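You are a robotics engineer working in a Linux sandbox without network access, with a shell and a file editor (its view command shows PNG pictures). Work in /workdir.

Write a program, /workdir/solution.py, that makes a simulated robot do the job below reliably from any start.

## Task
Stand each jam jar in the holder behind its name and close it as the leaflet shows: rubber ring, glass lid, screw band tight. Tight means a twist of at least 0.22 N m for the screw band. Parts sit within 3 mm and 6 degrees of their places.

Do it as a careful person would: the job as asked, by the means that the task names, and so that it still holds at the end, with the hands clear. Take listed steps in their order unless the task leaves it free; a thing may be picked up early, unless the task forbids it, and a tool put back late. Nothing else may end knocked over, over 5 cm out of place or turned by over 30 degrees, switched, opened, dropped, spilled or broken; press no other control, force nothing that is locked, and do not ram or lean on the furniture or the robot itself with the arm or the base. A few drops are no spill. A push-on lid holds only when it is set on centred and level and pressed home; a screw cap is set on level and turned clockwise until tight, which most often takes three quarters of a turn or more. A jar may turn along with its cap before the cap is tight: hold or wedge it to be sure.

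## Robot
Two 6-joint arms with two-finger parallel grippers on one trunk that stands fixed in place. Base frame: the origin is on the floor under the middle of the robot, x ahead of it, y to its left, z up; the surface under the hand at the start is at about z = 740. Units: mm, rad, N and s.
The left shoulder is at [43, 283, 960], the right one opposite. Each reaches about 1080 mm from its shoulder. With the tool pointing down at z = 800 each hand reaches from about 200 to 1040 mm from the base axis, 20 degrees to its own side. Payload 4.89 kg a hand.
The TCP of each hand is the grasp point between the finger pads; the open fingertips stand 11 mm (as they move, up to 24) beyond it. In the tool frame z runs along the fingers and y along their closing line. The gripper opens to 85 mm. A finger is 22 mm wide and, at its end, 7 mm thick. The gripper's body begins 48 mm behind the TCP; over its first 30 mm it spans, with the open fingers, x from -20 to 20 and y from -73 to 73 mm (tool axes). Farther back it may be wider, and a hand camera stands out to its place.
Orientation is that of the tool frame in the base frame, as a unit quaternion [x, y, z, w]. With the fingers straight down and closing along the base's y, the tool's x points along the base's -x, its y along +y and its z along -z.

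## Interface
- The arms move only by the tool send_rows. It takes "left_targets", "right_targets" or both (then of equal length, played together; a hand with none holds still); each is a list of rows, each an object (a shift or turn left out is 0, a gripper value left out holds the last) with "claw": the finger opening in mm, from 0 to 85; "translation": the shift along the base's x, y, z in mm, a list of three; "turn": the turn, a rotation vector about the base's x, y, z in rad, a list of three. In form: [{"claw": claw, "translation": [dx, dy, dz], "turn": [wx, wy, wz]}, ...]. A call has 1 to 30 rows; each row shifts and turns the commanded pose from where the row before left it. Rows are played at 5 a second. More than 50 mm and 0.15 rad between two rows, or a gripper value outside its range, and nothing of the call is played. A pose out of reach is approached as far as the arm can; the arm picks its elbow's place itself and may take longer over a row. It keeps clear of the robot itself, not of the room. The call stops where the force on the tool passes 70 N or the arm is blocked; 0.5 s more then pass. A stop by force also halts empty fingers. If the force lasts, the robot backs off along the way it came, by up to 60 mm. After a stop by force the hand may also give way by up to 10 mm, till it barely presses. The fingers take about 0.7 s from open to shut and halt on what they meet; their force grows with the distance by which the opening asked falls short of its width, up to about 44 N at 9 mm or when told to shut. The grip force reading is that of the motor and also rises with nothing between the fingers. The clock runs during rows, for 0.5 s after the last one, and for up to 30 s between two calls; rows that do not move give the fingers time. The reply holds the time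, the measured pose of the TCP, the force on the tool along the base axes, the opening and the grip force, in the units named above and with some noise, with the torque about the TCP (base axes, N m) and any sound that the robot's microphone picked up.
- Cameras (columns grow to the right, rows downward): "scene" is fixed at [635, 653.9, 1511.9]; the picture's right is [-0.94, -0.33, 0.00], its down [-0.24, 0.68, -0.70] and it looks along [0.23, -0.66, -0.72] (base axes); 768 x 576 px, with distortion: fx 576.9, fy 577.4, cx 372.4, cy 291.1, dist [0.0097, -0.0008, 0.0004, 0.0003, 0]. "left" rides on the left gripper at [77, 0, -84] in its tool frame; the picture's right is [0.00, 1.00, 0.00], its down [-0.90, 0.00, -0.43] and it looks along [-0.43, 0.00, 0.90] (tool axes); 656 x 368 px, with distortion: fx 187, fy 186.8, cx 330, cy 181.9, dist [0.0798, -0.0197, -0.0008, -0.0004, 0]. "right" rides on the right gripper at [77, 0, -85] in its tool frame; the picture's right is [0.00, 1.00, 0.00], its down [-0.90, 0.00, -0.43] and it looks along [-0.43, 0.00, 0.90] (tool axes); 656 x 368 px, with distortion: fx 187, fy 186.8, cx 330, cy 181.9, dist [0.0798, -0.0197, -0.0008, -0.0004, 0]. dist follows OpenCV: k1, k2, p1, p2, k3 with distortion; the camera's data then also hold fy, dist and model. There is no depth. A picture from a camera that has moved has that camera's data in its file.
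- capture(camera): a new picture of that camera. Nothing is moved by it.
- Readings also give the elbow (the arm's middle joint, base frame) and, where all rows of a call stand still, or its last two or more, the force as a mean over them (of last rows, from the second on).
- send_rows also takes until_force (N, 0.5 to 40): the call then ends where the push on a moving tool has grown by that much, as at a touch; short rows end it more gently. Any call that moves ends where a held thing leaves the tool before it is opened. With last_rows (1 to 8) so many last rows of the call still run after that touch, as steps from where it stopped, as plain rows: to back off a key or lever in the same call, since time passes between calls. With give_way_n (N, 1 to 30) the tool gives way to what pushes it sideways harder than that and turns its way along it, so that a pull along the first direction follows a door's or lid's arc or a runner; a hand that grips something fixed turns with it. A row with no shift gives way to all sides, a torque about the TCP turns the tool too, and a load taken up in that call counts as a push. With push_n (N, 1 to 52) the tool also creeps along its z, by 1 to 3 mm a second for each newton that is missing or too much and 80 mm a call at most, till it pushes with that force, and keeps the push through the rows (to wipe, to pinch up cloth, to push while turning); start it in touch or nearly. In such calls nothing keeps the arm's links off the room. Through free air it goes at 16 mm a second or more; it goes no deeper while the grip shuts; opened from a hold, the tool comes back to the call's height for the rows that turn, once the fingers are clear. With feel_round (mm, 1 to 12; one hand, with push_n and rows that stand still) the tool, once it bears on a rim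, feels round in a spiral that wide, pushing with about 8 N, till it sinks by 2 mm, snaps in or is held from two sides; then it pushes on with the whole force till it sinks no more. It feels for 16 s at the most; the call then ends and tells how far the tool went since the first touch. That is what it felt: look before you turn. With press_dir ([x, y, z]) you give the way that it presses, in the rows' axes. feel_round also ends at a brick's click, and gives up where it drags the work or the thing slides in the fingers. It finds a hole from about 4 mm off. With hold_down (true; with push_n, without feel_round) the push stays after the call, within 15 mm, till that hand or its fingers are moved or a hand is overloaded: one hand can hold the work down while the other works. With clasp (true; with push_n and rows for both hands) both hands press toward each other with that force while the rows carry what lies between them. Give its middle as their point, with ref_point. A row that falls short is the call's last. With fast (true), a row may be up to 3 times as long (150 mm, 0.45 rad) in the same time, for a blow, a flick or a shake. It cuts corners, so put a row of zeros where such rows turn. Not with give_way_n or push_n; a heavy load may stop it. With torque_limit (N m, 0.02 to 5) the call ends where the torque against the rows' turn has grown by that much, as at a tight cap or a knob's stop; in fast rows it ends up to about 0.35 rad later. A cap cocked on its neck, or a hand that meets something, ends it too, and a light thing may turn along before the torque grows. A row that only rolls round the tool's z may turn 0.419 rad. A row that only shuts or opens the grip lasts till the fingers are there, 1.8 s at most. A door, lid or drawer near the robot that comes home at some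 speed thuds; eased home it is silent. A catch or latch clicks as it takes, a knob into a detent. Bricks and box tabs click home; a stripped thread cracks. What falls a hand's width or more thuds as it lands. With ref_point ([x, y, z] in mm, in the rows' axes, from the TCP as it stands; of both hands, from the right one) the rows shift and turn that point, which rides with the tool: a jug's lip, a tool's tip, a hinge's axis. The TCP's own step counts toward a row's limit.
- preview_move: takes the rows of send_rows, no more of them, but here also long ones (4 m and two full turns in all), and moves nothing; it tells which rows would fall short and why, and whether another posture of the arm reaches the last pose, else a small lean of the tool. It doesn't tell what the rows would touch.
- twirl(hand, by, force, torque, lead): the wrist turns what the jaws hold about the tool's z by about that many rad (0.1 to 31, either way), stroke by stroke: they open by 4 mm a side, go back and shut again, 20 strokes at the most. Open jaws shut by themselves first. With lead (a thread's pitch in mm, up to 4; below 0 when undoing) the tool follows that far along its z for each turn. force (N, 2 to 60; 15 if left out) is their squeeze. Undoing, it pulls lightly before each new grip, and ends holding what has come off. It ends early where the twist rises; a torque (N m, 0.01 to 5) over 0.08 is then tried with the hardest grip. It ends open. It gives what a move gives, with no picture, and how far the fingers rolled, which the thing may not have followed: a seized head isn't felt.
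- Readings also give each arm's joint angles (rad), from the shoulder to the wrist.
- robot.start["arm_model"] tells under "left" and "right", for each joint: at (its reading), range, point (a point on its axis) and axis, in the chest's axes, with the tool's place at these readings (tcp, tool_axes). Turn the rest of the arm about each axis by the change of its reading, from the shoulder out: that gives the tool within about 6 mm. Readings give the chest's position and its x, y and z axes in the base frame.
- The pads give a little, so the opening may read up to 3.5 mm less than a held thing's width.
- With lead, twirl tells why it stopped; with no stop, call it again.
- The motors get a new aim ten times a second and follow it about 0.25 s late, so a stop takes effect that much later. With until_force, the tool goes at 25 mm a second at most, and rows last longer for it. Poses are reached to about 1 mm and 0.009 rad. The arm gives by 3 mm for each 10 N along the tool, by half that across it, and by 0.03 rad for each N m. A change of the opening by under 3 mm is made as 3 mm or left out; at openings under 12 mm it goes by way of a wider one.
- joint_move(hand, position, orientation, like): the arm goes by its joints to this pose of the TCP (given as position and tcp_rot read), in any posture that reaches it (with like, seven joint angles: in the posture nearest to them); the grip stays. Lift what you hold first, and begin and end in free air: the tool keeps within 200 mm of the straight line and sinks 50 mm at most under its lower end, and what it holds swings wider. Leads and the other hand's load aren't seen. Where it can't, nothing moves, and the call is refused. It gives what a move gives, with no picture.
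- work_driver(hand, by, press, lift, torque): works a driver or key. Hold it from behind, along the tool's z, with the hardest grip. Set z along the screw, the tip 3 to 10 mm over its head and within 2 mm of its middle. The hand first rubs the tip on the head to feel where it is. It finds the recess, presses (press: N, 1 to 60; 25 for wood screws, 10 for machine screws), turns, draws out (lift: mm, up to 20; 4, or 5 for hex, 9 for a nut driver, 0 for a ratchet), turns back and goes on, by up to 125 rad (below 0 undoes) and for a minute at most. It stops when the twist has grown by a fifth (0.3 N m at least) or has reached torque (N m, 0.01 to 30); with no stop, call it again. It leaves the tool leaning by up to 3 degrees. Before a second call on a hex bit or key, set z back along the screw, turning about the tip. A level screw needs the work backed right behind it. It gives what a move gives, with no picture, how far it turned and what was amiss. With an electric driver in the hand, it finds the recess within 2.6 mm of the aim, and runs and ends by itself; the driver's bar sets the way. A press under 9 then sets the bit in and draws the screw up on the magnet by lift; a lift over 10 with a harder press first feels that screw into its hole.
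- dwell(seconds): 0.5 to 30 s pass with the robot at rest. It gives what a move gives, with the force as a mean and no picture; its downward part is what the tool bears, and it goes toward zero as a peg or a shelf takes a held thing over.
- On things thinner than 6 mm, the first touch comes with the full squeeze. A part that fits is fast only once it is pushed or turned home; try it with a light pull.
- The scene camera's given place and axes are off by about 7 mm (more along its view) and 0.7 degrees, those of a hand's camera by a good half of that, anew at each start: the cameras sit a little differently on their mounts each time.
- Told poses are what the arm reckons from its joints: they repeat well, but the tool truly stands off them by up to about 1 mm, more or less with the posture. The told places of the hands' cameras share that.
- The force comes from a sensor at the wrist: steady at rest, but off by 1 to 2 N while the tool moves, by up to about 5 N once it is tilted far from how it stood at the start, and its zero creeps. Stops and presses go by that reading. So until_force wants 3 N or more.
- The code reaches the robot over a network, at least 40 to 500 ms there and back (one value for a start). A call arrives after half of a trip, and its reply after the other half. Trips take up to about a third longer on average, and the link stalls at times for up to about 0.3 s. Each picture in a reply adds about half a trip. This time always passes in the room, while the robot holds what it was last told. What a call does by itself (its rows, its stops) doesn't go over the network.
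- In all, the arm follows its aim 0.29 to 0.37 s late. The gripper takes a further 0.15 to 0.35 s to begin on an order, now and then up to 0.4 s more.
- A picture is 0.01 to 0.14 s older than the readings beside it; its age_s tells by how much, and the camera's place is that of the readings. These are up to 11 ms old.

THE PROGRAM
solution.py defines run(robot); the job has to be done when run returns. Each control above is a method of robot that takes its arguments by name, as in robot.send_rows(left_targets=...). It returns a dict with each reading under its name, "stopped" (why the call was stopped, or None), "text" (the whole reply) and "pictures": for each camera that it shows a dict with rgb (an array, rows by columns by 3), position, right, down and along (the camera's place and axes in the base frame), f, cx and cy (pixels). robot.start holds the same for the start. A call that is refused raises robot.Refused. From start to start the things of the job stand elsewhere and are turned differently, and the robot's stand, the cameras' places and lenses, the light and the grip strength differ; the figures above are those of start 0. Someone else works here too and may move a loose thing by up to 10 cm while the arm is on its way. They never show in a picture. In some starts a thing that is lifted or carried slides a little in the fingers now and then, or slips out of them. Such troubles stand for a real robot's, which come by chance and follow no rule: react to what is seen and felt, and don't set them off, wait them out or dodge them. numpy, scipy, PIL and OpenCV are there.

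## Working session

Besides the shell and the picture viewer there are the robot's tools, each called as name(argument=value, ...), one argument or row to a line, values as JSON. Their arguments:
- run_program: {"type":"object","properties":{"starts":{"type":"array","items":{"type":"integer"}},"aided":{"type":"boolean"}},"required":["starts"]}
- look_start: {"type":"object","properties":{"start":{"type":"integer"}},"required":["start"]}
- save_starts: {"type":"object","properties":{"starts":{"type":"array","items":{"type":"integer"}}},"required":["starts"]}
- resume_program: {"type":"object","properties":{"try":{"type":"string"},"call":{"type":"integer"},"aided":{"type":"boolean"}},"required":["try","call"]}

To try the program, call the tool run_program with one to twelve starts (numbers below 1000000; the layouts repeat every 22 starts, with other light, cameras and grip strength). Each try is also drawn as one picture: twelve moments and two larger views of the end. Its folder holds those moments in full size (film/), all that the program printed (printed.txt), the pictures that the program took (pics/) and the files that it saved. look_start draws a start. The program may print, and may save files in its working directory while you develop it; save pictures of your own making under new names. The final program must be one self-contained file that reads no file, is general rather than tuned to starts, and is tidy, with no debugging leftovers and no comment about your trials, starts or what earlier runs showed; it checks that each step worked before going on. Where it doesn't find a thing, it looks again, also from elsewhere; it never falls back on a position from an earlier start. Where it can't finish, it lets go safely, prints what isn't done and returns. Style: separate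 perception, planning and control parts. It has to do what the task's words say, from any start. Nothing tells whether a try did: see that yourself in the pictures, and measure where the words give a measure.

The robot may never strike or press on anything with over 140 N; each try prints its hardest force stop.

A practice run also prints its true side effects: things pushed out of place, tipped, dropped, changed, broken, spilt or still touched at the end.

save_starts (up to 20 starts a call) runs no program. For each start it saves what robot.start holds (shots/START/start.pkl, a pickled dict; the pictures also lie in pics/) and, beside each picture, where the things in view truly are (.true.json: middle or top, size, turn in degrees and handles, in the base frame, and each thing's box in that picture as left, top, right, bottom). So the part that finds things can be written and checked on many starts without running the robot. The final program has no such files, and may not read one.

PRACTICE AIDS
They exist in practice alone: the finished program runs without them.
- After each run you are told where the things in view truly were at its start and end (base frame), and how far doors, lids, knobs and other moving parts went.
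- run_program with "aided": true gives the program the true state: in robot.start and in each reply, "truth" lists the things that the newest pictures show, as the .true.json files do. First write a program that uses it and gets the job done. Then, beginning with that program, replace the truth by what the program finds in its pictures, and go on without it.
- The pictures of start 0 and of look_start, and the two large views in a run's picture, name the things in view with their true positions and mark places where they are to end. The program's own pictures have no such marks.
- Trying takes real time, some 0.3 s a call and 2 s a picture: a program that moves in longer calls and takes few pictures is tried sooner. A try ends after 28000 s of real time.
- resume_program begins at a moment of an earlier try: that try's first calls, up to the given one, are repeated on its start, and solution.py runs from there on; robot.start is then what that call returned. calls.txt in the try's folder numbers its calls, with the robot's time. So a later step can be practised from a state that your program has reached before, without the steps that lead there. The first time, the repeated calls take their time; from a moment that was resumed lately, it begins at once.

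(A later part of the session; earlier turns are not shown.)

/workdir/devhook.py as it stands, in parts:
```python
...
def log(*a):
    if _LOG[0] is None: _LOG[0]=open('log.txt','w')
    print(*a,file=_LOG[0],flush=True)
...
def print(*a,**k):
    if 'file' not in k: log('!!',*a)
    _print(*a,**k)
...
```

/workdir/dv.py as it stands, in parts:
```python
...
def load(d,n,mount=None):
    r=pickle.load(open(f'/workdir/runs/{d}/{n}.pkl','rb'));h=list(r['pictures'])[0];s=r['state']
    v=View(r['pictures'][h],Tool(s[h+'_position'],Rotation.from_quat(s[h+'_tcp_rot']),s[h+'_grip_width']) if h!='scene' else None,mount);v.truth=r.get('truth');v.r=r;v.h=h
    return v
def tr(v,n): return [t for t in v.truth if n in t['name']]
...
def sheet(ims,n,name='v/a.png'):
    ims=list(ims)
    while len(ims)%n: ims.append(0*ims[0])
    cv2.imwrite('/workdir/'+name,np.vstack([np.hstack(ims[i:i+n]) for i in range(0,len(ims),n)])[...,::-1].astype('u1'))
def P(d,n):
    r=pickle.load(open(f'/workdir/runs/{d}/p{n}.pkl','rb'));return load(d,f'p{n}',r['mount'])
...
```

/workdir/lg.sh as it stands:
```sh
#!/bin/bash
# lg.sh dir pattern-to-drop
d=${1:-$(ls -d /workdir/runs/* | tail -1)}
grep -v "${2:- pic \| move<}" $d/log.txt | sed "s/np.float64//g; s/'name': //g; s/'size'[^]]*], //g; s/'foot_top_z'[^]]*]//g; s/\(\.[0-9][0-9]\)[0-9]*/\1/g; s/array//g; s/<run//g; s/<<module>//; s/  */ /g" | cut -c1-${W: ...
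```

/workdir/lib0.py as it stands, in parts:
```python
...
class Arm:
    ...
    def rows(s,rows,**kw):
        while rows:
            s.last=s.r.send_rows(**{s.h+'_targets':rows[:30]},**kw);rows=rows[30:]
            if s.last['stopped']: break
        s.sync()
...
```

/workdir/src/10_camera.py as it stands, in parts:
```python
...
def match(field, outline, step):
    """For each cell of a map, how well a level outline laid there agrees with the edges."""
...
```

run_program(
  starts=[0,2,13],
  aided=true,
)

```text
start 0: the program ran to its end; ended at 1335 s after 656 calls; force stops 0; side effects: none; picture: runs/025_start0/film.png
truly, at the start (base frame, mm): marble jar holder middle [877.0, -1.0, 755.0], turned -86.0 degrees; strawberry jam jar middle [947.0, 236.0, 783.0], turned -86.0 degrees; apricot jam jar middle [950.0, 137.0, 783.0], turned -19.0 degrees; plum jam jar middle [936.0, 396.0, 783.0], turned -86.0 degrees; gooseberry jam jar middle [942.0, 316.0, 783.0], turned -86.0 degrees; rubber ring middle [854.0, 390.0, 762.0], turned -86.0 degrees; rubber ring middle [860.0, 310.0, 762.0], turned -86.0 degrees; rubber ring middle [866.0, 231.0, 762.0], turned -86.0 degrees; rubber ring middle [871.0, 151.0, 762.0], turned -86.0 degrees; glass lid middle [849.0, -148.0, 753.0], turned -93.0 degrees; glass lid middle [845.0, -228.0, 753.0], turned -93.0 degrees; glass lid middle [841.0, -308.0, 753.0], turned -93.0 degrees; glass lid middle [838.0, -388.0, 753.0], turned -93.0 degrees; screw band middle [930.0, -152.0, 762.0], turned 177.0 degrees; screw band middle [927.0, -232.0, 762.0], turned 177.0 degrees; screw band middle [923.0, -312.0, 762.0], turned 177.0 degrees
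truly, at the end (base frame, mm): marble jar holder middle [868.0, -2.0, 755.0], turned -86.0 degrees; strawberry jam jar middle [915.0, 43.0, 783.0], turned -83.0 degrees; apricot jam jar middle [921.0, -39.0, 783.0], turned 96.0 degrees; plum jam jar middle [835.0, 36.0, 783.0], turned -85.0 degrees; gooseberry jam jar middle [841.0, -45.0, 783.0], turned -83.0 degrees; glass lid middle [915.0, 42.0, 817.0], turned -84.0 degrees; glass lid middle [921.0, -39.0, 817.0], turned -90.0 degrees; glass lid middle [834.0, 36.0, 817.0], turned -87.0 degrees; glass lid middle [841.0, -45.0, 817.0], turned -85.0 degrees; screw band middle [921.0, -39.0, 815.0], turned 100.0 degrees; screw band middle [835.0, 36.0, 815.0], turned 104.0 degrees; screw band middle [841.0, -45.0, 815.0], turned 105.0 degrees; screw band middle [915.0, 43.0, 815.0], turned 104.0 degrees; jam lid board middle [891.0, -270.0, 746.0], turned -93.0 degrees; jam jar board middle [911.0, 274.0, 751.0], turned -86.0 degrees
Setback: the fingers met something beside a jar.
Setback: a rubber ring slipped out of the fingers.
Setback: a ring did not stay on its jar.
Setback: a rubber ring slipped out of the fingers.
Setback: the right hand did not arrive (it fell short).
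Setback: the right hand did not arrive (it fell short).
All four jars stand closed behind their names.

start 2: the program ran to its end; ended at 1158 s after 635 calls; force stops 0; side effects: none; picture: runs/025_start2/film.png
truly, at the start (base frame, mm): marble jar holder middle [924.0, 56.0, 755.0], turned -83.0 degrees; strawberry jam jar middle [937.0, 293.0, 783.0], turned -86.0 degrees; apricot jam jar middle [943.0, 214.0, 783.0], turned -86.0 degrees; plum jam jar middle [925.0, 453.0, 783.0], turned -86.0 degrees; gooseberry jam jar middle [931.0, 373.0, 783.0], turned -86.0 degrees; rubber ring middle [843.0, 447.0, 762.0], turned -86.0 degrees; rubber ring middle [849.0, 367.0, 762.0], turned -86.0 degrees; rubber ring middle [855.0, 287.0, 762.0], turned -86.0 degrees; rubber ring middle [861.0, 208.0, 762.0], turned -86.0 degrees; glass lid middle [822.0, -95.0, 753.0], turned -91.0 degrees; glass lid middle [820.0, -175.0, 753.0], turned -91.0 degrees; glass lid middle [819.0, -255.0, 753.0], turned -91.0 degrees; glass lid middle [818.0, -335.0, 753.0], turned -91.0 degrees; screw band middle [904.0, -96.0, 762.0], turned 179.0 degrees; screw band middle [902.0, -176.0, 762.0], turned 179.0 degrees; screw band middle [901.0, -256.0, 762.0], turned 179.0 degrees
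truly, at the end (base frame, mm): marble jar holder middle [921.0, 49.0, 755.0], turned -84.0 degrees; strawberry jam jar middle [966.0, 95.0, 783.0], turned -82.0 degrees; apricot jam jar middle [975.0, 14.0, 783.0], turned -82.0 degrees; plum jam jar middle [887.0, 87.0, 783.0], turned -82.0 degrees; gooseberry jam jar middle [895.0, 5.0, 783.0], turned -82.0 degrees; glass lid middle [886.0, 87.0, 817.0], turned -84.0 degrees; glass lid middle [975.0, 14.0, 817.0], turned -82.0 degrees; glass lid middle [896.0, 5.0, 817.0], turned -80.0 degrees; glass lid middle [966.0, 95.0, 817.0], turned -85.0 degrees; screw band middle [966.0, 95.0, 815.0], turned 109.0 degrees; screw band middle [887.0, 87.0, 815.0], turned 108.0 degrees; screw band middle [975.0, 14.0, 815.0], turned 108.0 degrees; screw band middle [895.0, 5.0, 815.0], turned 98.0 degrees; jam jar board middle [900.0, 331.0, 751.0], turned -86.0 degrees; jam lid board middle [868.0, -215.0, 746.0], turned -91.0 degrees
Setback: the left hand did not arrive (stopped in row 5 (left hand): the held thing left the tool; the commanded pose is now the measured one).
Setback: a jar cannot be taken where it was seen.
Setback: the left hand did not arrive (it fell short).
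All four jars stand closed behind their names.

start 13: the program ran to its end; ended at 1197 s after 598 calls; force stops 0; side effects: none; picture: runs/025_start13/film.png
truly, at the start (base frame, mm): marble jar holder middle [909.0, -4.0, 755.0], turned -74.0 degrees; strawberry jam jar middle [930.0, 242.0, 783.0], turned -94.0 degrees; apricot jam jar middle [925.0, 163.0, 783.0], turned -94.0 degrees; plum jam jar middle [955.0, 391.0, 783.0], turned 70.0 degrees; gooseberry jam jar middle [935.0, 322.0, 783.0], turned -94.0 degrees; rubber ring middle [858.0, 407.0, 762.0], turned -94.0 degrees; rubber ring middle [853.0, 327.0, 762.0], turned -94.0 degrees; rubber ring middle [848.0, 248.0, 762.0], turned -94.0 degrees; rubber ring middle [843.0, 168.0, 762.0], turned -94.0 degrees; glass lid middle [857.0, -165.0, 753.0], turned -90.0 degrees; glass lid middle [857.0, -245.0, 753.0], turned -90.0 degrees; glass lid middle [857.0, -325.0, 753.0], turned -90.0 degrees; glass lid middle [857.0, -405.0, 753.0], turned -90.0 degrees; screw band middle [939.0, -165.0, 762.0], turned 180.0 degrees; screw band middle [939.0, -245.0, 762.0], turned 180.0 degrees; screw band middle [939.0, -325.0, 762.0], turned 180.0 degrees
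truly, at the end (base frame, mm): marble jar holder middle [902.0, 13.0, 755.0], turned -74.0 degrees; strawberry jam jar middle [938.0, 67.0, 783.0], turned -72.0 degrees; apricot jam jar middle [961.0, -12.0, 783.0], turned -72.0 degrees; plum jam jar middle [862.0, 44.0, 783.0], turned 109.0 degrees; gooseberry jam jar middle [885.0, -35.0, 783.0], turned -72.0 degrees; rubber ring middle [874.0, 5.0, 784.0], turned -173.0 degrees; glass lid middle [961.0, -11.0, 817.0], turned -72.0 degrees; glass lid middle [861.0, 44.0, 817.0], turned -71.0 degrees; glass lid middle [885.0, -35.0, 816.0], turned -76.0 degrees; glass lid middle [938.0, 66.0, 817.0], turned -72.0 degrees; screw band middle [938.0, 67.0, 815.0], turned 108.0 degrees; screw band middle [862.0, 44.0, 815.0], turned 103.0 degrees; screw band middle [885.0, -35.0, 814.0], turned -30.0 degrees; screw band middle [961.0, -12.0, 815.0], turned 107.0 degrees; jam jar board middle [899.0, 284.0, 751.0], turned -94.0 degrees; jam lid board middle [905.0, -285.0, 746.0], turned -90.0 degrees
Setback: the right hand did not arrive (it fell short).
Setback: the right hand did not arrive (it fell short).
All four jars stand closed behind their names.
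```

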